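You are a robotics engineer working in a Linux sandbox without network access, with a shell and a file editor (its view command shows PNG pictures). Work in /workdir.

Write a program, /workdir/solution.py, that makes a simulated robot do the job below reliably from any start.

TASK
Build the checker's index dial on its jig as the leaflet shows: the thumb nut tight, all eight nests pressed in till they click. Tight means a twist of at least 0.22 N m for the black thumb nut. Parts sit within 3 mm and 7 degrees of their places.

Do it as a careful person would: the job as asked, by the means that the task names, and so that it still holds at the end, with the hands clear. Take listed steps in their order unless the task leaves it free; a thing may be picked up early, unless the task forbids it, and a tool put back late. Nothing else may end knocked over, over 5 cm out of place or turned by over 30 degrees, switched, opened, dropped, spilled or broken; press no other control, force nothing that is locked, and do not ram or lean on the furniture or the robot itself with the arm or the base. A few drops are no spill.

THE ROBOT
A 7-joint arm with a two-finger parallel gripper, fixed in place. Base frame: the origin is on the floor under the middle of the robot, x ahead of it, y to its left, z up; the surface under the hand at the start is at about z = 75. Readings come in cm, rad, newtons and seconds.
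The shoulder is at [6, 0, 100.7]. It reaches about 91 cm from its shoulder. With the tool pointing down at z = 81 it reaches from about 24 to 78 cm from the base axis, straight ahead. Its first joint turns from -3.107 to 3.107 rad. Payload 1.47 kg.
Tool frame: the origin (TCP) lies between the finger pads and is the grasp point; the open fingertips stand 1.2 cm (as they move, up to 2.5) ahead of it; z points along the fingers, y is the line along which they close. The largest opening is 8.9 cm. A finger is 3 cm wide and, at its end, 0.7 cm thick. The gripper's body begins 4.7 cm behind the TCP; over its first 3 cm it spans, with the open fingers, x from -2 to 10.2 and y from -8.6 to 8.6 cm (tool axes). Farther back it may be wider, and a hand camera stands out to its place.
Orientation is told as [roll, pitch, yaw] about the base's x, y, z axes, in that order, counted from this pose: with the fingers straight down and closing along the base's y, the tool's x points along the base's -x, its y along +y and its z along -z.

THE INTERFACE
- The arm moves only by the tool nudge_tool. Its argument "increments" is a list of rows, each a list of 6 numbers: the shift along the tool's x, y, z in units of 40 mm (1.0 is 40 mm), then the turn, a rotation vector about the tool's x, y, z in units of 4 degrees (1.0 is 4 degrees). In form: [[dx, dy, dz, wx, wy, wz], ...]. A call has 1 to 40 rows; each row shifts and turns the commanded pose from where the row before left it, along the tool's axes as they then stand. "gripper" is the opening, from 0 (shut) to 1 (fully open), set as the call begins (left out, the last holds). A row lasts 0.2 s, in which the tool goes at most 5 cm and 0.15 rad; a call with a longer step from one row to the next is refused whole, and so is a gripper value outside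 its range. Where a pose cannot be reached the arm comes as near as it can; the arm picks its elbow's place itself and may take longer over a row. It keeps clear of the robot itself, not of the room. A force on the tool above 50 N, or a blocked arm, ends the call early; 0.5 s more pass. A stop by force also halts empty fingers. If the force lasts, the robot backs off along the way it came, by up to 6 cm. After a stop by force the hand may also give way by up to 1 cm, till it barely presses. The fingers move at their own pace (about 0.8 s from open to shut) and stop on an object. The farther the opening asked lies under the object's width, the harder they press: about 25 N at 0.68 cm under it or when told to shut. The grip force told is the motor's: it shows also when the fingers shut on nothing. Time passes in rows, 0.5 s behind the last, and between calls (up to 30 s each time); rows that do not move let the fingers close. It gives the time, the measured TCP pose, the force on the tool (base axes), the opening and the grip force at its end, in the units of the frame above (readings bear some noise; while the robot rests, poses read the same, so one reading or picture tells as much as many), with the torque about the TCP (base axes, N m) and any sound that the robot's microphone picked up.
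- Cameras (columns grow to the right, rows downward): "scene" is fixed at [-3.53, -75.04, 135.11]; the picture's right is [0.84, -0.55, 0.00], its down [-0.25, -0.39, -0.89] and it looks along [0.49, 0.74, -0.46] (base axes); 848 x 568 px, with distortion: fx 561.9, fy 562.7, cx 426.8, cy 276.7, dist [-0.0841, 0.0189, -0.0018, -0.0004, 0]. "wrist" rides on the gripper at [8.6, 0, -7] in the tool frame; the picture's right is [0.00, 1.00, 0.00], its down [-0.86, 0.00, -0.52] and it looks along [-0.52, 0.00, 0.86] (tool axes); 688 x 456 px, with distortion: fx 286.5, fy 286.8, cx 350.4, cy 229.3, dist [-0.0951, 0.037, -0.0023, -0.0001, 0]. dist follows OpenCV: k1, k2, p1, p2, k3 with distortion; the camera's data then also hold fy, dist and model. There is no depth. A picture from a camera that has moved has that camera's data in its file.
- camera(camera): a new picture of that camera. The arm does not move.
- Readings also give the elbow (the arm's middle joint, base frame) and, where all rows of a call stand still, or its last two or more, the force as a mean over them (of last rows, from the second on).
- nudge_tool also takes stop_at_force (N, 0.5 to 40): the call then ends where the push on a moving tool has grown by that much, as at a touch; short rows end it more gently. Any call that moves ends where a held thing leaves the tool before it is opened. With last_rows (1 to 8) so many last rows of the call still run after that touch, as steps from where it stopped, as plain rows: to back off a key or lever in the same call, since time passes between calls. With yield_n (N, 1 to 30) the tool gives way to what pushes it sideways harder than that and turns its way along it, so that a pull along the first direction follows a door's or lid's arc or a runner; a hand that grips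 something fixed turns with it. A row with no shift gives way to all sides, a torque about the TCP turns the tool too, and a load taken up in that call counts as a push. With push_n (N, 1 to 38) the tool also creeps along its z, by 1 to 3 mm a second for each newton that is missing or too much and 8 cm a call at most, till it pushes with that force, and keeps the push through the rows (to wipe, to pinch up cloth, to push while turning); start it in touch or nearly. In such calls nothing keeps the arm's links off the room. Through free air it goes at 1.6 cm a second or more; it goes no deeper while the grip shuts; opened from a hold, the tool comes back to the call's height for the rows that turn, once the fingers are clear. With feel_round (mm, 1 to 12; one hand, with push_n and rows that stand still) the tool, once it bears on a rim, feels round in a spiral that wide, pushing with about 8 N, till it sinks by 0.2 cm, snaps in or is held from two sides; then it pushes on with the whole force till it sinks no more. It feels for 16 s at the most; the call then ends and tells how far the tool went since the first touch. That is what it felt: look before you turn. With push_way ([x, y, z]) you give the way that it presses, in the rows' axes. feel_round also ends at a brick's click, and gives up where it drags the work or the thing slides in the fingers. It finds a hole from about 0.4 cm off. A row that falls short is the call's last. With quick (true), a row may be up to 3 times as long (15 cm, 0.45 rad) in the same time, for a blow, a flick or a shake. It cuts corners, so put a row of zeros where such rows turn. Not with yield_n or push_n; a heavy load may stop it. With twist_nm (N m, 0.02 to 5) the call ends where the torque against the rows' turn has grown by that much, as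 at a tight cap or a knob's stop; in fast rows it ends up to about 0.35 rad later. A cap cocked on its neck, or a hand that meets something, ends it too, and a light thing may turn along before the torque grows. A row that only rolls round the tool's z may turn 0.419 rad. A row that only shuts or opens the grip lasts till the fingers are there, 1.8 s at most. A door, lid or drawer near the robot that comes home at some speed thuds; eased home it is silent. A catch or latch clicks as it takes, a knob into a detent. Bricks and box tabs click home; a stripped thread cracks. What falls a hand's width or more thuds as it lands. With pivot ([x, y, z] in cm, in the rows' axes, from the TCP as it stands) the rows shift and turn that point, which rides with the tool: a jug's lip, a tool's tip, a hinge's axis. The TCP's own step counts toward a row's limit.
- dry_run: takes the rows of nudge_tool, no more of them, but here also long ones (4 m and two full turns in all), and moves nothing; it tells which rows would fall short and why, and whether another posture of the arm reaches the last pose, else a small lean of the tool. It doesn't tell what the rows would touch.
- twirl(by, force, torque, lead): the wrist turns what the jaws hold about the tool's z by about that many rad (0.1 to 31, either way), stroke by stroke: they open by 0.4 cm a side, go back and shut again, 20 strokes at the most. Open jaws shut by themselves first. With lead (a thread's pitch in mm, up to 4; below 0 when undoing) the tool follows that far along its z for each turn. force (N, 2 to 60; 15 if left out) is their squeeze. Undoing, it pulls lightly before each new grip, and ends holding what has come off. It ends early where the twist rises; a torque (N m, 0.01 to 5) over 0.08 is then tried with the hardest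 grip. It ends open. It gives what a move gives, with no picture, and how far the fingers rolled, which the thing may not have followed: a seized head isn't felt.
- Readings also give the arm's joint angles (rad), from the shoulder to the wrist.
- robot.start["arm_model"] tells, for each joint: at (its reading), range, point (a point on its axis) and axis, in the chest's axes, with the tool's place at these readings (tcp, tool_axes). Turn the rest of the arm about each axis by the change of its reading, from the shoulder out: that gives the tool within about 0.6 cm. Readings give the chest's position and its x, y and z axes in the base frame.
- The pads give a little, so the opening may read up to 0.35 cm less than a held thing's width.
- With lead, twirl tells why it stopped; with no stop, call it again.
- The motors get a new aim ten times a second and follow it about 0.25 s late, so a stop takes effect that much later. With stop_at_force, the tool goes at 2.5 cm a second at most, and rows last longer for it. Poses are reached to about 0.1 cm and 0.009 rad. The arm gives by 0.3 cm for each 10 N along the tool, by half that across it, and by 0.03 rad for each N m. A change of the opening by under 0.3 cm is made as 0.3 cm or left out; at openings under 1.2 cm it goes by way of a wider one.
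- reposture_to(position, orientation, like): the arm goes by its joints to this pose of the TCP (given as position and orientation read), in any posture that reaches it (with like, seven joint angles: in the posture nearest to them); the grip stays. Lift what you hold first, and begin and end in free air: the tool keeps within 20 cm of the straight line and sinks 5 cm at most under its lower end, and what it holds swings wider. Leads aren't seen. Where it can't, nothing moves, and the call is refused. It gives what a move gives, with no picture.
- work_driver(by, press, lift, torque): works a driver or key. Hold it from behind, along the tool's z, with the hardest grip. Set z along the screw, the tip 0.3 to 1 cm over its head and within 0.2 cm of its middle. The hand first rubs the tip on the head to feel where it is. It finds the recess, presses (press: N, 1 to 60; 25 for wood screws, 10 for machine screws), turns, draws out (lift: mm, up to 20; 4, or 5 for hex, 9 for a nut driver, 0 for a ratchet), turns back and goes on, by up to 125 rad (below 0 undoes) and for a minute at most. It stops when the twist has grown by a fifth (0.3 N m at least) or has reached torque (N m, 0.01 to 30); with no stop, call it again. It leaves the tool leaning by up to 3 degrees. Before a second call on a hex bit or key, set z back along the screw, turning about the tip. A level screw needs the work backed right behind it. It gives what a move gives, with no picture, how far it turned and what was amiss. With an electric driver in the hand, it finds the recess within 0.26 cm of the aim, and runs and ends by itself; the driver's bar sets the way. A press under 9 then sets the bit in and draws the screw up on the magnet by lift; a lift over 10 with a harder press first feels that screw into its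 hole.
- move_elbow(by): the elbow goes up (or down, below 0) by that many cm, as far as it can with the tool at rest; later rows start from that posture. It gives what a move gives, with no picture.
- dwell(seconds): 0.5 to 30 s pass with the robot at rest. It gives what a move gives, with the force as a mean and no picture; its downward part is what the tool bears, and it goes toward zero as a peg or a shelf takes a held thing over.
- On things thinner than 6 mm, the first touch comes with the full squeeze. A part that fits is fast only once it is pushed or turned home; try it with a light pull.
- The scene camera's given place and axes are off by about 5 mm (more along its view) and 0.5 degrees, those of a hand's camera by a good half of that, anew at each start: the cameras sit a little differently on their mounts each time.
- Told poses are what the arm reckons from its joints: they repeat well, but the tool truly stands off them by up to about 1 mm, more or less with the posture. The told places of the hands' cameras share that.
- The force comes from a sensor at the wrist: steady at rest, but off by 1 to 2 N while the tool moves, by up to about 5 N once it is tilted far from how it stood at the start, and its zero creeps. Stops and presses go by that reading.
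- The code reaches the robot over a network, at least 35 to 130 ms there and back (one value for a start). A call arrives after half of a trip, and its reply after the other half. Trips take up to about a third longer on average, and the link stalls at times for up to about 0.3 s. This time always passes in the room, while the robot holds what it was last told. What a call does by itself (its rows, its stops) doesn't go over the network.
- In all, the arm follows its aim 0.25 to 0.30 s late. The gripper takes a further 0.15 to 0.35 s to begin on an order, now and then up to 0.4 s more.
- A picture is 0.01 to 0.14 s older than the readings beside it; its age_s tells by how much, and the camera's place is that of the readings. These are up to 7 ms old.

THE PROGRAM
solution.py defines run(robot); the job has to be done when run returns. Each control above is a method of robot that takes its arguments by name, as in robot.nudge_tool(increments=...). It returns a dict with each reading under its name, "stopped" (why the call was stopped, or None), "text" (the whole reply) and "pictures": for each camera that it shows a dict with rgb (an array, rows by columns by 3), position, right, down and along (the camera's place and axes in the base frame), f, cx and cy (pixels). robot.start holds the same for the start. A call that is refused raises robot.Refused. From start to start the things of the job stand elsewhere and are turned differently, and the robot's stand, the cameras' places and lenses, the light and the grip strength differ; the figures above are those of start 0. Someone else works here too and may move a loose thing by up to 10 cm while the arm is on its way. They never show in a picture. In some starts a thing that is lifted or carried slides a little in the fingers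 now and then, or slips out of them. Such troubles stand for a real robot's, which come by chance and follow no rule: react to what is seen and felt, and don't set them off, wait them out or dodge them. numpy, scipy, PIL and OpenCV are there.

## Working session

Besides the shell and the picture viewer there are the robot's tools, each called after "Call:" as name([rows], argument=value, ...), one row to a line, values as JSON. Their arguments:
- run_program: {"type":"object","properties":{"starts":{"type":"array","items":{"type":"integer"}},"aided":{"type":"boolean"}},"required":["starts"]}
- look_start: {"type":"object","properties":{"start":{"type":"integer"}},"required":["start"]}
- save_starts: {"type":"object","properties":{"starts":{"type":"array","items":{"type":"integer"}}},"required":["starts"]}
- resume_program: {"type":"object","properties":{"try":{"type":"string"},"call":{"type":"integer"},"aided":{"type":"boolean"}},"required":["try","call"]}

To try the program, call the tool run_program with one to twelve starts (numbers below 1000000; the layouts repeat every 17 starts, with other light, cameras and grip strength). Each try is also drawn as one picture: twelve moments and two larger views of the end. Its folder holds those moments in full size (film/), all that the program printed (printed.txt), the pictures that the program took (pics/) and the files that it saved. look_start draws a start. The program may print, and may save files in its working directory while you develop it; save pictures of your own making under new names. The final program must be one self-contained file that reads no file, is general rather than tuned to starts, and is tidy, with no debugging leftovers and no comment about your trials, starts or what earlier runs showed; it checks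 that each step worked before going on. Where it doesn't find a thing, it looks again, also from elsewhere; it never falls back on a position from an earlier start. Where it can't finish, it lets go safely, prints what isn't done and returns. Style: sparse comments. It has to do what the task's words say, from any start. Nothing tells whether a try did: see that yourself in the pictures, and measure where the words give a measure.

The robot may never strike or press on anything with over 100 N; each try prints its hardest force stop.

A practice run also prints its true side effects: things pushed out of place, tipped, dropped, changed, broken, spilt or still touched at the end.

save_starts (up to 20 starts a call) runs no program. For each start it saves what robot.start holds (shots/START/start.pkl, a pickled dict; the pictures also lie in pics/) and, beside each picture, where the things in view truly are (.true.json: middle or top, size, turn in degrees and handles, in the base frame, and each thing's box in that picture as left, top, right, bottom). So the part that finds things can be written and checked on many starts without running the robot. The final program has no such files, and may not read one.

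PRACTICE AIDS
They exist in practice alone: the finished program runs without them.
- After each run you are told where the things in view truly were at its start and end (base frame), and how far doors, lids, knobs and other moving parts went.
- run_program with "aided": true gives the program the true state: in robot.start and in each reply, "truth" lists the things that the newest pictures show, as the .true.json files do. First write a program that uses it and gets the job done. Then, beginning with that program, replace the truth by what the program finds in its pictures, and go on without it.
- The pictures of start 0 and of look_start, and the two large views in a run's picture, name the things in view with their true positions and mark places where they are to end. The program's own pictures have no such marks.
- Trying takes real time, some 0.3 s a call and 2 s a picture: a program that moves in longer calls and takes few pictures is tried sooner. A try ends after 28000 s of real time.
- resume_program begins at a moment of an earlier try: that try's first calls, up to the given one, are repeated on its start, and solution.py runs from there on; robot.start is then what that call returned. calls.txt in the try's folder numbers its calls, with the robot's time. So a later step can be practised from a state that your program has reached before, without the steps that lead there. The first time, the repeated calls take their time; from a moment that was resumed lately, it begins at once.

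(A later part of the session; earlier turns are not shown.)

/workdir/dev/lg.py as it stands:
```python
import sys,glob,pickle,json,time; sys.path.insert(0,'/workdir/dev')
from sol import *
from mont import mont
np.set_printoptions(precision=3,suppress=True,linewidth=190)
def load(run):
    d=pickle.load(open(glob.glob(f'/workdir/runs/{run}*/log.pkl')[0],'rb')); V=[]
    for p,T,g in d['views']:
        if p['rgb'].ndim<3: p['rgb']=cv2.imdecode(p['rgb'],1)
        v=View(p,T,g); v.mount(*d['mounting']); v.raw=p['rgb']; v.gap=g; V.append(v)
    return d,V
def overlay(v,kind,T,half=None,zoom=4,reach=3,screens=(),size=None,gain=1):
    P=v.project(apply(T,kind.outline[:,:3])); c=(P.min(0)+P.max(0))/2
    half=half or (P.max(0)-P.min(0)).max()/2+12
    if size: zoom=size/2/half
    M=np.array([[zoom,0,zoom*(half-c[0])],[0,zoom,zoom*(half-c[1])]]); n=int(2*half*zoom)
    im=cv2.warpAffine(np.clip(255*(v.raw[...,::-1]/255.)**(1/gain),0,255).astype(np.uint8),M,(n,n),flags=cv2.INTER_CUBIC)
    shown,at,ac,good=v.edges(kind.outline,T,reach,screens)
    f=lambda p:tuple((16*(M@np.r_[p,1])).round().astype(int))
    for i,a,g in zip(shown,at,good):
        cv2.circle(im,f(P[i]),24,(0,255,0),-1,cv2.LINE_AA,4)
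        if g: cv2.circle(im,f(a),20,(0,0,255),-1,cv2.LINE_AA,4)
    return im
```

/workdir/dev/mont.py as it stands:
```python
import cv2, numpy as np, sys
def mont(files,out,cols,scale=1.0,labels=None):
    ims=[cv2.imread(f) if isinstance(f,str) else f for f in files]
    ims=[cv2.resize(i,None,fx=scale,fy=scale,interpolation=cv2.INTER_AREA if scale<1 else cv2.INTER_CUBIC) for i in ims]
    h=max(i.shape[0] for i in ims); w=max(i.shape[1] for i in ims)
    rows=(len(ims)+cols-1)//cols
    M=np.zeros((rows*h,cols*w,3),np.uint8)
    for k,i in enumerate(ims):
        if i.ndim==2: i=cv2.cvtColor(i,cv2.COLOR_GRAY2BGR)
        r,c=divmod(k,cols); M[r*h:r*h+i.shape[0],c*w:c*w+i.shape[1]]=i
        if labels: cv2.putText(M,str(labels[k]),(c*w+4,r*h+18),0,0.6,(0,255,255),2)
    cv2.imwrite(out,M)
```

Call:
run_program(starts=[17,19,20,21], aided=true)

```text
start 17: the program ran to its end; ended at 563 s after 204 calls; force stops 1, the hardest at 52 N; side effects: none; picture: runs/015_start17/film.png
truly, at the start (base frame, cm): bronze thrust ring middle [27.2, -2.9, 75.5], turned -61.0 degrees; dial hub middle [27.3, 12.1, 76.2], turned 32.0 degrees; index dial middle [31.8, 33.0, 76.1], turned -91.0 degrees; steel clamp ring middle [44.5, 21.8, 75.5], turned 93.0 degrees; steel dowel middle [44.5, -17.0, 77.4], turned -58.0 degrees; steel dowel middle [46.8, -20.7, 77.4], turned -58.0 degrees; yellow reject gate middle [58.6, -33.9, 76.0], turned 24.0 degrees; red nest middle [26.9, -15.9, 76.3], turned -91.0 degrees; red nest middle [26.8, -21.1, 76.3], turned -91.0 degrees; red nest middle [26.7, -26.3, 76.3], turned -91.0 degrees; red nest middle [26.6, -31.5, 76.3], turned -91.0 degrees; red nest middle [32.3, -16.0, 76.3], turned -91.0 degrees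; red nest middle [32.2, -21.2, 76.3], turned -91.0 degrees; red nest middle [32.1, -26.4, 76.3], turned -91.0 degrees; red nest middle [32.0, -31.6, 76.3], turned -91.0 degrees; black thumb nut middle [50.4, 48.5, 76.1], turned 122.0 degrees
truly, at the end (base frame, cm): bronze thrust ring middle [39.8, 9.0, 77.5], turned -61.0 degrees; dial hub middle [39.8, 9.0, 79.2], turned 92.0 degrees; index dial middle [39.8, 9.0, 81.5], turned -88.0 degrees; steel clamp ring middle [39.8, 9.1, 83.1], turned 95.0 degrees; steel dowel middle [39.9, 3.6, 76.6], turned -19.0 degrees; yellow reject gate middle [58.6, -33.9, 76.0], turned 24.0 degrees; red nest middle [26.9, -15.9, 76.3], turned -91.0 degrees; red nest middle [26.8, -21.1, 76.3], turned -91.0 degrees; red nest middle [26.7, -26.3, 76.3], turned -91.0 degrees; red nest middle [26.6, -31.5, 76.3], turned -91.0 degrees; red nest middle [32.4, -16.2, 76.3], turned -91.0 degrees; red nest middle [32.2, -21.2, 76.3], turned -91.0 degrees; red nest middle [32.1, -26.4, 76.3], turned -91.0 degrees; red nest middle [32.0, -31.6, 76.3], turned -91.0 degrees; black thumb nut middle [39.8, 9.0, 84.7], turned 56.0 degrees; optical thread checker plug middle [60.2, -19.0, 84.0], turned 90.0 degrees
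nest 1 clicked in: the nest did not click
Stopping: no clear way for the hand
Not done: nest 1 clicked in; nest 2 clicked in; nest 3 clicked in; nest 4 clicked in; nest 5 clicked in; nest 6 clicked in; nest 7 clicked in; nest 8 clicked in; gate on the post

start 19: the program ran to its end; ended at 863 s after 365 calls; force stops 0; side effects: none; picture: runs/015_start19/film.png
truly, at the start (base frame, cm): bronze thrust ring middle [46.3, 5.8, 75.5], turned -21.0 degrees; dial hub middle [29.2, -0.1, 76.2], turned 29.0 degrees; index dial middle [31.7, 14.7, 76.1], turned -96.0 degrees; steel clamp ring middle [39.8, 31.2, 75.5], turned -161.0 degrees; steel dowel middle [48.7, -29.9, 77.4], turned -90.0 degrees; steel dowel middle [48.7, -34.3, 77.4], turned -90.0 degrees; yellow reject gate middle [45.9, -42.1, 76.0], turned -173.0 degrees; red nest middle [27.8, -25.9, 76.3], turned -91.0 degrees; red nest middle [27.7, -31.1, 76.3], turned -91.0 degrees; red nest middle [27.7, -36.3, 76.3], turned -91.0 degrees; red nest middle [27.6, -41.5, 76.3], turned -91.0 degrees; red nest middle [33.2, -25.9, 76.3], turned -91.0 degrees; red nest middle [33.1, -31.1, 76.3], turned -91.0 degrees; red nest middle [33.1, -36.3, 76.3], turned -91.0 degrees; red nest middle [33.0, -41.5, 76.3], turned -91.0 degrees; black thumb nut middle [46.0, 20.0, 76.1], turned -143.0 degrees
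truly, at the end (base frame, cm): index dial middle [39.8, -6.0, 81.5], turned -89.0 degrees; steel clamp ring middle [39.8, -5.9, 83.1], turned -164.0 degrees; yellow reject gate middle [38.7, -14.2, 83.7], turned -90.0 degrees; red nest middle [45.8, -8.3, 81.4], turned -59.0 degrees; red nest middle [42.1, 0.0, 81.4], turned -119.0 degrees; red nest middle [33.9, -3.6, 81.4], turned -59.0 degrees; red nest middle [37.5, -11.9, 81.4], turned -89.0 degrees; red nest middle [42.4, -11.8, 81.4], turned -75.0 degrees; red nest middle [45.7, -3.4, 81.4], turned -90.0 degrees; red nest middle [37.3, -0.1, 81.4], turned -88.0 degrees; red nest middle [34.0, -8.5, 81.4], turned -89.0 degrees; black thumb nut middle [39.8, -6.0, 84.7], turned 142.0 degrees; dowel holder middle [48.7, -32.1, 75.9], turned -90.0 degrees; nest tray middle [30.4, -33.7, 75.7], turned -91.0 degrees; leaflet middle [62.7, 9.0, 88.3], turned -90.0 degrees; optical thread checker cord middle [70.9, -21.8, 76.0]
dowel 2 in the hub: the part is not in sight
The index dial is built.

start 20: the program ran to its end; ended at 164 s after 78 calls; force stops 0; side effects: none; picture: runs/015_start20/film.png
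truly, at the start (base frame, cm): bronze thrust ring middle [31.9, 17.1, 75.5], turned -40.0 degrees; dial hub middle [49.8, 25.1, 76.2], turned 153.0 degrees; index dial middle [34.7, 35.5, 76.1], turned -7.0 degrees; steel clamp ring middle [50.6, 50.4, 75.5], turned -71.0 degrees; steel dowel middle [54.6, -1.9, 77.4], turned -118.0 degrees; steel dowel middle [52.5, -5.8, 77.4], turned -118.0 degrees; yellow reject gate middle [67.8, -26.3, 76.0], turned 144.0 degrees; red nest middle [32.0, -11.4, 76.3], turned -90.0 degrees; red nest middle [32.1, -16.6, 76.3], turned -90.0 degrees; red nest middle [32.1, -21.8, 76.3], turned -90.0 degrees; red nest middle [32.1, -27.0, 76.3], turned -90.0 degrees; red nest middle [37.4, -11.4, 76.3], turned -90.0 degrees; red nest middle [37.5, -16.6, 76.3], turned -90.0 degrees; red nest middle [37.5, -21.8, 76.3], turned -90.0 degrees; red nest middle [37.5, -27.0, 76.3], turned -90.0 degrees; black thumb nut middle [32.4, 51.8, 76.1], turned 151.0 degrees
truly, at the end (base frame, cm): bronze thrust ring middle [44.8, 14.0, 77.5], turned -41.0 degrees; dial hub middle [44.8, 14.1, 79.2], turned 90.0 degrees; index dial middle [34.7, 35.5, 76.1], turned -7.0 degrees; steel clamp ring middle [50.6, 50.4, 75.5], turned -71.0 degrees; steel dowel middle [54.6, -1.9, 77.4], turned -118.0 degrees; steel dowel middle [52.5, -5.8, 77.4], turned -118.0 degrees; yellow reject gate middle [67.8, -26.3, 76.0], turned 144.0 degrees; red nest middle [32.0, -11.4, 76.3], turned -90.0 degrees; red nest middle [32.1, -16.6, 76.3], turned -90.0 degrees; red nest middle [32.1, -21.8, 76.3], turned -90.0 degrees; red nest middle [32.1, -27.0, 76.3], turned -90.0 degrees; red nest middle [37.4, -11.4, 76.3], turned -90.0 degrees; red nest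 middle [37.5, -16.6, 76.3], turned -90.0 degrees; red nest middle [37.5, -21.8, 76.3], turned -90.0 degrees; red nest middle [37.5, -27.0, 76.3], turned -90.0 degrees; black thumb nut middle [32.4, 51.8, 76.1], turned 151.0 degrees
dowel 1 in the hub: the part is not in sight
Stopping: no clear way for the hand
Not done: dowel 1 in the hub; dowel 2 in the hub; dial on the dowels; clamp ring on the dial; thumb nut tight; nest 1 clicked in; nest 2 clicked in; nest 3 clicked in; nest 4 clicked in; nest 5 clicked in; nest 6 clicked in; nest 7 clicked in; nest 8 clicked in; gate on the post

start 21: the program ran to its end; ended at 855 s after 356 calls; force stops 0; side effects: none; picture: runs/015_start21/film.png
truly, at the start (base frame, cm): bronze thrust ring middle [52.7, 39.0, 75.5], turned 31.0 degrees; dial hub middle [27.2, 56.4, 76.2], turned -108.0 degrees; index dial middle [12.4, 51.6, 76.1], turned -45.0 degrees; steel clamp ring middle [22.3, 39.7, 75.5], turned -158.0 degrees; steel dowel middle [54.2, 30.3, 77.4], turned -38.0 degrees; steel dowel middle [57.6, 27.6, 77.4], turned -38.0 degrees; yellow reject gate middle [72.2, 16.4, 76.0], turned -172.0 degrees; red nest middle [46.4, 14.9, 76.3], turned -37.0 degrees; red nest middle [50.5, 11.7, 76.3], turned -37.0 degrees; red nest middle [54.7, 8.6, 76.3], turned -37.0 degrees; red nest middle [58.8, 5.4, 76.3], turned -37.0 degrees; red nest middle [49.7, 19.2, 76.3], turned -37.0 degrees; red nest middle [53.8, 16.0, 76.3], turned -37.0 degrees; red nest middle [57.9, 12.8, 76.3], turned -37.0 degrees; red nest middle [62.1, 9.7, 76.3], turned -37.0 degrees; black thumb nut middle [20.2, 66.6, 76.1], turned -169.0 degrees
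truly, at the end (base frame, cm): index dial middle [36.0, 41.6, 81.5], turned -45.0 degrees; steel clamp ring middle [35.9, 41.6, 83.1], turned 172.0 degrees; yellow reject gate middle [41.0, 35.0, 83.7], turned -45.0 degrees; red nest middle [41.9, 44.0, 81.4], turned -8.0 degrees; red nest middle [33.5, 47.5, 81.4], turned -68.0 degrees; red nest middle [30.1, 39.2, 81.4], turned -7.0 degrees; red nest middle [38.4, 35.7, 81.4], turned -37.0 degrees; red nest middle [41.9, 39.1, 81.4], turned -38.0 degrees; red nest middle [38.4, 47.5, 81.4], turned 38.0 degrees; red nest middle [30.1, 44.1, 81.4], turned -38.0 degrees; red nest middle [33.5, 35.7, 81.4], turned -34.0 degrees; black thumb nut middle [35.9, 41.6, 84.7], turned 113.0 degrees; dowel holder middle [55.9, 28.9, 75.9], turned -38.0 degrees; optical thread checker plug middle [70.1, 36.2, 84.0], turned 135.0 degrees; nest tray middle [54.2, 12.3, 75.7], turned -37.0 degrees; leaflet middle [41.5, 68.4, 88.3], turned -45.0 degrees
dowel 2 in the hub: the part is not in sight
The index dial is built.
```

```bash
cd /workdir
cut -c1-220 runs/015_start17/trace.txt; grep -A3 "survey\|^jig" runs/015_start20/trace.txt | cut -c1-330
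```

```text
jig [39.77  9.01] -89.8 [-0.21  0.16  0.45  0.19  0.27 -0.21] [array([-12.8,  10.8]), array([28. , 13.2])]
survey 13 [('dial', 31.7, 32.9), ('hub', 27.3, 12.1), ('thrus', 27.2, -2.9), ('gate', 60.8, -31.8), ('dowel', 45.6, -18.6), ('dowel', 44.4, -16.8), ('dowel', 46.8, -20.5), ('nest', 27.0, -15.9), ('nest', 32.4, -16.0), ('
== thrust ring on the spindle t=48.8
  pick [ 11.87 -12.57   0.  ] turn [158.   0.]
   fit sight #13 thrust ring 0.90 [-0.    0.01  0.  ] [0. 0. 0.]
   fit sight #13 thrust ring 0.89 [-0.02  0.03  0.  ] [0. 0. 0.]
   fit pick #14 thrust ring 0.65 [-0.01 -0.06  0.  ] [0. 0. 0.]
  held [0.02 0.   2.55] 5.4
   fit check_grip #15 thrust ring 0.79 [-0.17  0.03  0.12] [ 0.1 -1.9  0. ]
  release [-0.    0.03  2.53] [0.2, -0.1, -1.3]
   fit confirm #16 thrust ring 0.87 [-0.01 -0.02  0.02] [0. 0. 0.]
== hub on the key t=114.3
  pick [ -3.1  -12.42   0.  ] turn [182.   0.]
   fit sight #17 hub 0.74 [-0.01  0.05  0.  ] [0.  0.  0.9]
   fit sight #17 hub 0.73 [-0.1  -0.03  0.  ] [0.  0.  0.8]
   fit pick #18 hub 0.72 [ 0.02 -0.08  0.  ] [0.  0.  0.1]
  held [-0.01  0.    2.94] 5.6
   fit check_grip #19 hub 0.81 [-0.03  0.05  0.04] [ 0.5 -0.7  0.4]
  release [-0.01  0.    2.98] [0.3, -0.4, 0.1]
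   fit confirm #20 hub 1.00 [ 0.02  0.01 -0.08] [ 0.   0.  -0.3]
== dowel 1 in the hub t=151.2
  pick [25.8   4.58  0.5 ] turn [114.   8.]
   fit sight #21 dowel block 1.00 [ 0.01 -0.28  0.  ] [0.  0.  0.4]
   fit sight #21 dowel block 1.00 [ 0.05 -0.    0.  ] [0.  0.  0.4]
   fit pick #22 dowel 0.50 [0.01 0.07 0.  ] [0. 0. 0.]
  held [0.29 0.   5.43] 0.8
   fit check_grip #23 dowel 0.89 [-0.1  -0.07  0.21] [0.1 1.7 0. ]
  release [-1.82  0.07  2.99] [-0.5, 0.6, 0.6]
   fit confirm #24 dowel 0.94 [ 0.18 -0.   -0.14] [0. 0. 0.]
== dowel 2 in the hub t=184.6
  pick [29.55  6.87  0.5 ] turn [75. -8.]
   fit sight #25 dowel block 1.00 [-0.04 -0.06  0.  ] [ 0.  0. -0.]
   fit sight #25 dowel block 1.00 [0.03 0.01 0.  ] [ 0.   0.  -0.1]
   fit pick #26 dowel 0.62 [-0.03 -0.02  0.  ] [0. 0. 0.]
  held [-0.3   0.    5.38] 0.8
   fit check_grip #27 dowel 0.91 [-0.32 -0.14  0.48] [2.  3.4 0. ]
  caught [1.96 0.09 4.99]
  felt [1.57 0.47 4.54]
  caught [1.62 0.48 4.54]
   ! 235.9 None stopped in row 3: it sank and bears again, or is held from two sides; the commanded pose is now the measured o [0.2, -0.76, -2.53]  gap 0.8
  felt [2.36 0.67 2.  ]
  release [2.36 0.67 2.  ] [-0.3, -0.6, 1.3]
   fit confirm #28 dowel 0.38 [-0.05 -0.    0.17] [0. 0. 0.]
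== dial on the dowels t=239.6
  pick [-23.93  -7.97   0.  ] turn [217.   0.]
   fit sight #29 dial 1.00 [0.06 0.03 0.  ] [0.  0.  0.1]
   fit sight #29 dial 0.98 [-0.04  0.03  0.  ] [0.  0.  0.1]
   fit pick #30 dial 0.79 [0.01 0.04 0.  ] [0. 0. 0.]
  held [0.07 0.   3.19] 5.53
   fit check_grip #31 dial 0.89 [-0.05 -0.02  0.03] [-0.2 -0.3 -0.1]
  release [ 0.01 -0.03  5.4 ] [0.0, 0.1, -2.0]
   fit confirm #32 dial 0.93 [ 0.03 -0.05 -0.01] [ 0.  0. -0.]
== clamp ring on the dial t=275.0
  pick [-12.75   4.72   0.  ] turn [241.   0.]
   fit sight #33 clamp ring 0.95 [ 0.04 -0.01  0.  ] [0. 0. 0.]
   fit sight #33 clamp ring 0.95 [-0.    0.03  0.  ] [0. 0. 0.]
   fit pick #34 clamp ring 0.81 [-0.08 -0.03  0.  ] [0. 0. 0.]
  held [0.02 0.   2.56] 4.6
   fit check_grip #35 clamp ring 0.89 [-0.    0.01  0.05] [ 0.  -1.8  0. ]
  release [-0.01  0.    7.61] [0.0, 0.1, 0.6]
   fit confirm #36 clamp ring 0.69 [ 0.05  0.01 -0.09] [0. 0. 0.]
== thumb nut tight t=300.2
  pick [-39.45  10.67   0.  ] turn [223.   0.]
   fit sight #37 thumb nut 0.90 [0.1  0.01 0.  ] [0. 0. 0.]
   fit sight #37 thumb nut 0.90 [-0.04 -0.15  0.  ] [0. 0. 0.]
   fit pick #38 thumb nut 0.73 [ 0.05 -0.09  0.  ] [0. 0. 0.]
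  held [-0.05  0.    2.79] 4.2
   fit check_grip #39 thumb nut 0.64 [-0.05  0.02  0.02] [-1.  -0.2 -0. ]
   ! 482.5 None the twist at the wrist rose to the torque asked for  8.36 gap 6.19
   ! 495.4 None the twist at the wrist rose to the torque asked for  0.017 gap 6.08
  release None [-0.2, 0.0, 0.0]
   fit confirm #40 thumb nut 0.81 [ 0.01 -0.1   0.06] [0. 0. 0.]
   fit confirm #40 dial 0.82 [ 0.03 -0.03  0.  ] [ 0.  0. -0.]
== nest 1 clicked in t=497.8
  pick [24.99 -7.48  0.3 ] turn [121.   0.]
   fit sight #41 nest 0.83 [-0.12  0.    0.  ] [0. 0. 0.]
   fit sight #41 nest 0.85 [-0.04  0.03  0.  ] [0. 0. 0.]
   fit pick #42 nest 0.76 [ 0.05 -0.03  0.  ] [0. 0. 0.]
  held [0.02 0.   3.59] 2.6
   fit check_grip #43 nest 0.75 [ 0.18  0.06 -0.13] [ 0.2  2.6 -0. ]
   ! 529.7 None stopped in row 21: the force on the tool passed its limit at 52 N (the readings are from after the stop); the    gap 2.6
  PUT BACK 529.7 [5.95 2.7  5.11] 2.6
   fit check_grip #44 nest 0.78 [-0.19 -0.07 -0.25] [ 0.6 -0.   0. ]
  release [25.   -7.53  0.21] [-0.1, 0.3, 1.0]
  PUT BACK 562.2 None 8.87
jig [44.79 14.05] -89.7 [ 0.03 -0.09  0.68 -0.38  0.03  0.24] [array([-13.2,  11.8]), array([28. , 13.2])]
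survey 13 [('dial', 34.6, 35.5), ('hub', 49.7, 25.2), ('thrus', 31.9, 17.1), ('gate', 65.0, -25.4), ('dowel', 53.5, -3.7), ('nest', 37.5, -11.4), ('nest', 37.6, -16.6), ('nest', 32.2, -16.6), ('nest', 37.6, -21.8), ('nest', 37.7, -27.0), ('nest', 32.2, -21.8), ('nest', 32.3, -27.0), ('nest', 32.1, -11.4), ('clamp', 50.5, 50.6), 
== thrust ring on the spindle t=48.1
  pick [ -3.08 -12.83   0.  ] turn [237.   0.]
   fit sight #13 thrust ring 0.97 [-0.04  0.03  0.  ] [0. 0. 0.]
```

```bash
cd /workdir; ls; ls dev dev/src; wc -l dev/src/*.py
```

```text
__pycache__
dev
pics
runs
shots
solution.py
start0
dev:
ALL.pkl
J.pkl
base.py
build.sh
cam.py
hook.py
lg.py
m1.png
m2.png
mont.py
res.pkl
sol.py
src
t1.py
t10.py
t11.py
t12.py
t13.py
t2.py
t3.py
t4.py
t5.py
t6.py
t7.py
t8.py
t9.py
x3.npy

dev/src:
a_geometry.py
b_things.py
c_vision.py
d_arm.py
e_planning.py
f_station.py
g_job.py
  144 dev/src/a_geometry.py
  101 dev/src/b_things.py
  182 dev/src/c_vision.py
   90 dev/src/d_arm.py
  119 dev/src/e_planning.py
  135 dev/src/f_station.py
  262 dev/src/g_job.py
 1033 total
```

```bash
cd /workdir; cat dev/src/a_geometry.py dev/src/b_things.py
```

```text
"""Builds the index dial on its jig. Lengths are in cm, angles in rad, poses are 4 x 4 in the base frame."""
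from copy import copy
from dataclasses import dataclass
from functools import lru_cache
from itertools import product

import cv2
import numpy as np
from scipy.optimize import least_squares
from scipy.sparse.csgraph import dijkstra
from scipy.spatial.transform import Rotation

BENCH = 75.0
SHOULDER = np.array([6.0, 0.0, 100.7])
FULL_OPENING = 8.9
UP = np.array([0.0, 0.0, 1.0])
FINGERS_DOWN = np.diag([-1.0, 1.0, -1.0])
rad = np.radians
inv = np.linalg.inv
norm = np.linalg.norm


class Trouble(Exception):
    """A step went wrong in a way that a new attempt may mend."""


class GiveUp(Exception):
    """The job cannot be finished."""


# ---------------------------------------------------------------- geometry

def wrap(angle, period=2 * np.pi):
    return (angle + period / 2) % period - period / 2


def pose(x=0.0, y=0.0, z=0.0, yaw=0.0, pitch=0.0, roll=0.0):
    T = np.eye(4)
    T[:3, :3] = Rotation.from_euler('xyz', [roll, pitch, yaw]).as_matrix()
    T[:3, 3] = x, y, z
    return T


def yaw_of(T):
    return np.arctan2(T[1, 0], T[0, 0])


def tilt_of(T):
    return np.arccos(np.clip(T[2, 2], -1, 1))


def apply(T, points):
    return np.asarray(points, float) @ T[:3, :3].T + T[:3, 3]


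def raised(T, height):
    return pose(z=height) @ T


def nudged(T, step, axes):
    """T shifted and turned about its own origin, along the given axes."""
    out = T.copy()
    out[:3, 3] += axes @ step[:3]
    out[:3, :3] = Rotation.from_rotvec(axes @ step[3:]).as_matrix() @ T[:3, :3]
    return out


def distance(A, B):
    return norm(A[:3, 3] - B[:3, 3])


@dataclass
class Solid:
    """A box whose upright edges may be rounded, down to a cylinder."""
    T: np.ndarray
    half: np.ndarray
    radius: float = 0.0

    def at(self, T):
        return Solid(T @ self.T, self.half, self.radius)

    def grown(self, margin):
        return Solid(self.T, self.half + margin, self.radius + margin)

    def local(self, points):
        return (points - self.T[:3, 3]) @ self.T[:3, :3]

    def gap(self, points):
        q = np.abs(self.local(points)) - self.half
        side = q[..., :2] + self.radius
        side = norm(np.maximum(side, 0), axis=-1) + np.minimum(side.max(-1), 0) - self.radius
        return np.hypot(np.maximum(side, 0), np.maximum(q[..., 2], 0)) + np.minimum(np.maximum(side, q[..., 2]), 0)

    def hides(self, eye, points):
        start = self.local(eye)
        way = self.local(points) - start + 1e-9
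        a, b = (-self.half - start) / way, (self.half - start) / way
        enter, leave = np.minimum(a, b).max(-1), np.maximum(a, b).min(-1)
        return (enter < leave) & (enter < 1) & (leave > 0)

    def skin(self, spacing):
        axes = [np.linspace(-h, h, int(np.ceil(2 * h / spacing)) + 1) for h in self.half]
        grid = np.stack(np.meshgrid(*axes), -1).reshape(-1, 3)
        grid = grid[np.isclose(np.abs(grid), self.half).any(1)]
        core = np.clip(grid[:, :2], self.radius - self.half[:2], self.half[:2] - self.radius)
        rim = grid[:, :2] - core
        grid[:, :2] = core + rim * np.minimum(1, self.radius / (norm(rim, axis=1, keepdims=True) + 1e-9))
        return apply(self.T, grid)


def box(x0, x1, y0, y1, z0, z1, radius=0.0):
    low, high = np.array([x0, y0, z0], float), np.array([x1, y1, z1], float)
    return Solid(pose(*(low + high) / 2), np.abs(high - low) / 2, radius)


def cylinder(r, z0, z1, x=0.0, y=0.0):
    return box(x - r, x + r, y - r, y + r, z0, z1, r)


# An outline is an array of rows: a point, the level normal that points out of the part, and
# a flag for edges at the foot of a wall, which show only where the wall faces the camera.

def circle(r, z, x=0.0, y=0.0, n=36, hole=False, foot=False):
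    a = (np.arange(n) + 0.5) * 2 * np.pi / n
    out = np.c_[np.cos(a), np.sin(a), np.zeros(n)]
    return np.c_[out * r + [x, y, z], -out if hole else out, np.full(n, foot)]


def lines(corners, z, spacing=0.35, foot=False):
    """Edges from corner to corner, with the part on their left."""
    rows = []
    for a, b in zip(np.array(corners[:-1], float), np.array(corners[1:], float)):
        length = norm(b - a)
        way = (b - a) / length
        for t in np.linspace(0.15, length - 0.15, max(2, round(length / spacing))):
            rows.append([*(a + t * way), z, way[1], -way[0], 0, foot])
    return np.array(rows)


def rectangle(x0, x1, y0, y1, z, spacing=0.35, hole=False):
    corners = [(x0, y0), (x1, y0), (x1, y1), (x0, y1), (x0, y0)]
    return lines(corners[::-1] if hole else corners, z, spacing)


# ---------------------------------------------------------------- the things of the job

BRIGHT, RED, NOT_GREEN = (0.6, 0.2, 0.2), (1.0, 0.0, 0.0), (1.0, -1.0, 0.0)


@dataclass(eq=False)
class Kind:
    name: str
    outline: np.ndarray
    level: float                # height of the face that is searched for
    channel: tuple              # mix of colours in which that face stands out
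    solids: tuple = ()
    period: float = 0.0         # turn after which it looks the same; 0 if round
    colour: str = ''
    width: float = 0.0          # across the grip
    band: tuple = (0.0, 0.0)    # heights between which the fingers may hold it
    offsets: tuple = (0.0,)     # how far off the middle of the pads it may be held
    drop: float = 0.0           # height over its seat at which the palm bars the way


POST, DOWEL_CIRCLE, NEST_CIRCLE = 11.0, 1.9, 6.4
NEST_PLACES = [(NEST_CIRCLE * np.cos(a), NEST_CIRCLE * np.sin(a)) for a in rad(22.5 + 45 * np.arange(8))]
BLADE = pose(yaw=rad(205))

JIG = Kind('jig', np.vstack([rectangle(-5.93, 13.45, -4.95, 4.95, 1.18, 0.6), circle(2.46, 2.0, n=48),
                             circle(1.16, 7.77, POST, n=24), rectangle(POST - 0.5, POST + 0.5, -0.5, 0.5, 10, 0.25),
                             circle(0.4, 9.5, n=12)]), 1.18, BRIGHT,
           (box(-6, 13.5, -5, 5, 0, 1.5), cylinder(2.5, 0, 2), box(-0.7, 0.7, -1, 1, 0, 5.2), cylinder(0.6, 0, 9.5),
            cylinder(1.2, 0, 7.8, POST), box(POST - 0.7, POST + 0.7, -0.7, 0.7, 0, 10)), 2 * np.pi)
LEAFLET = Kind('leaflet', lines([(-21, 1.5), (-21, 0), (21, 0), (21, 1.5)], 0.3, 0.5), 0.3, RED,
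               (box(-21.5, 21.5, 0, 1, 0, 30).at(pose(roll=rad(-27))), box(-21.5, 21.5, 0.2, 19.5, 0, 1),
                box(-21.5, 21.5, 9, 19.5, 0, 18)), 2 * np.pi)
MAST = Kind('mast', np.vstack([lines([(-8, 5.6), (-8, 0), (-6, 0)], 0.2), lines([(-6, 0), (6, 0)], 0.2),
                               lines([(6, 0), (8, 0), (8, 2)], 0.2)]), 0.2, RED,
            (box(-6, 6, -0.1, 6.1, 0, 16.5), box(-8, 8, 0, 6, 0, 0.7), cylinder(1.4, 0, 90, 0, 3)), 2 * np.pi)
BLOCK = Kind('dowel block', rectangle(-4.2, 4.2, -1.98, 1.98, 2.0), 2.0, RED,
             (box(-4.2, 4.2, -2, 2, 0, 2),), np.pi, 'warm')

THRUST_RING = Kind('thrust ring', np.vstack([circle(2.68, 1, n=48), circle(1.3, 1, n=28, hole=True),
                                             circle(2.68, 0, foot=True)]), 1.0, RED,
                   (cylinder(2.7, 0, 1),), 0, 'warm', 5.4, (0.25, 1.0), drop=0.55)
HUB = Kind('hub', np.vstack([circle(2.78, 2.4, n=48), rectangle(-0.8, 0.8, -1.1, 1.1, 2.4, 0.25, hole=True),
                             *[circle(0.5, 2.4, x, n=12, hole=True) for x in (-DOWEL_CIRCLE, DOWEL_CIRCLE)],
                             circle(2.78, 0, foot=True)]), 2.4, BRIGHT,
           (cylinder(2.8, 0, 2.4),), np.pi, 'pale', 5.6, (0.7, 2.4))
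DOWEL = Kind('dowel', np.vstack([circle(0.32, 3.8, n=16), circle(0.37, 0.05, n=16, foot=True)]), 3.8, BRIGHT,
             (cylinder(0.4, 0, 3.8),), 0, '', 0.8, (2.65, 3.8), (0.75, -0.75))
DIAL = Kind('dial', np.vstack([circle(8.5, 0.78, n=72), *[circle(1.0, 0.78, *p, n=14, hole=True) for p in NEST_PLACES],
                               circle(0.66, 2.16, n=16, hole=True),
                               *[circle(0.46, 2.16, x, n=16, hole=True) for x in (-DOWEL_CIRCLE, DOWEL_CIRCLE)]]),
            0.78, BRIGHT, (cylinder(8.5, 0, 0.8), cylinder(2.7, 0, 2.2)), np.pi, 'pale', 5.4, (1.0, 2.2))
CLAMP_RING = Kind('clamp ring', np.vstack([circle(2.26, 1, n=48), circle(0.73, 1, n=24, hole=True),
                                           circle(2.26, 0, foot=True)]), 1.0, BRIGHT,
                  (cylinder(2.3, 0, 1),), 0, 'pale', 4.6, (0.2, 1.0), (0.0, -1.0))
NUT = Kind('thumb nut', np.vstack([circle(2.06, 2.2, n=48), circle(0.55, 2.2, n=16, hole=True),
                                   circle(2.06, 0, foot=True)]), 2.2, NOT_GREEN,
           (cylinder(2.1, 0, 2.2),), 0, 'dark', 4.2, (0.5, 2.2))
NEST = Kind('nest', np.vstack([circle(1.28, 2), circle(0.56, 2, n=12, hole=True), circle(1.28, 0.8, n=24, foot=True)]),
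            2.0, RED, (cylinder(1.3, 0.8, 2), cylinder(0.95, 0, 0.8)), 0, 'red', 2.6, (1.05, 2.0))
BLADE_CORNERS = apply(BLADE, [(1.7, -0.25, 0), (7.4, -0.25, 0), (7.4, 0.25, 0), (1.7, 0.25, 0)])[:, :2]
GATE = Kind('gate', np.vstack([lines([(-1.3, -1.3), (1.3, -1.3), (1.3, 1.3), (-1.3, 1.3), (-1.3, -0.2)], 2, 0.25),
                               rectangle(-0.85, 0.85, -0.85, 0.85, 2, 0.3, hole=True), lines(BLADE_CORNERS, 2)]),
            2.0, RED, (box(-1.3, 1.3, -1.3, 1.3, 0, 2), box(1, 7.4, -0.25, 0.25, 0, 2).at(BLADE)),
            2 * np.pi, 'warm', 2.6, (0.4, 2.0), (0.0, 1.45, -1.45))


CHECKER = box(-42, 3, 31, 70, 0, 46)
COLUMN = cylinder(7.5, 60, 112, *SHOULDER[:2])


@dataclass(eq=False)
class Thing:
    kind: Kind
    T: np.ndarray

    def solids(self):
        return [solid.at(self.T) for solid in self.kind.solids]


def fingertip(opening):
    """How far the fingertips stand ahead of the TCP."""
    return np.sqrt(5.5 ** 2 - (opening / 2 - 0.9) ** 2) - 2.96


@lru_cache(maxsize=None)
def hand_solids(opening):
    y, tip = opening / 2, fingertip(opening)
    solids = [box(-2.3, 2.3, -5, 5, -8, -4.7, 1.5), box(-3.4, 3.4, -5.5, 5.5, -13, -8, 2.5)]
    for side in (-1, 1):
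        for half, thick, far, near in ((1.5, 0.8, 0, 2), (1.5, 1.3, 2, 4), (1.4, 3.2, 4, 6), (1.2, 4.2, 6, 9)):
            solids.append(box(-half, half, side * y, side * (y + thick), tip - near, tip - far))
    return solids


@lru_cache(maxsize=None)
def hand_points(opening, spacing):
    others = [box(-5.6, -2.5, -1.6, 1.6, -12.8, -8.3), box(7.2, 11, -1.8, 1.8, -9.3, -5.3), box(3, 7.2, -1, 1, -13, -9),
              cylinder(4.0, -20, -13), box(-1.3, 1.3, -5.8, 5.8, -18, -15.3), cylinder(4.6, -30, -20)]
    return np.vstack([s.skin(spacing if min(s.half) < 0.7 else 2 * spacing) for s in hand_solids(opening) + others])
```

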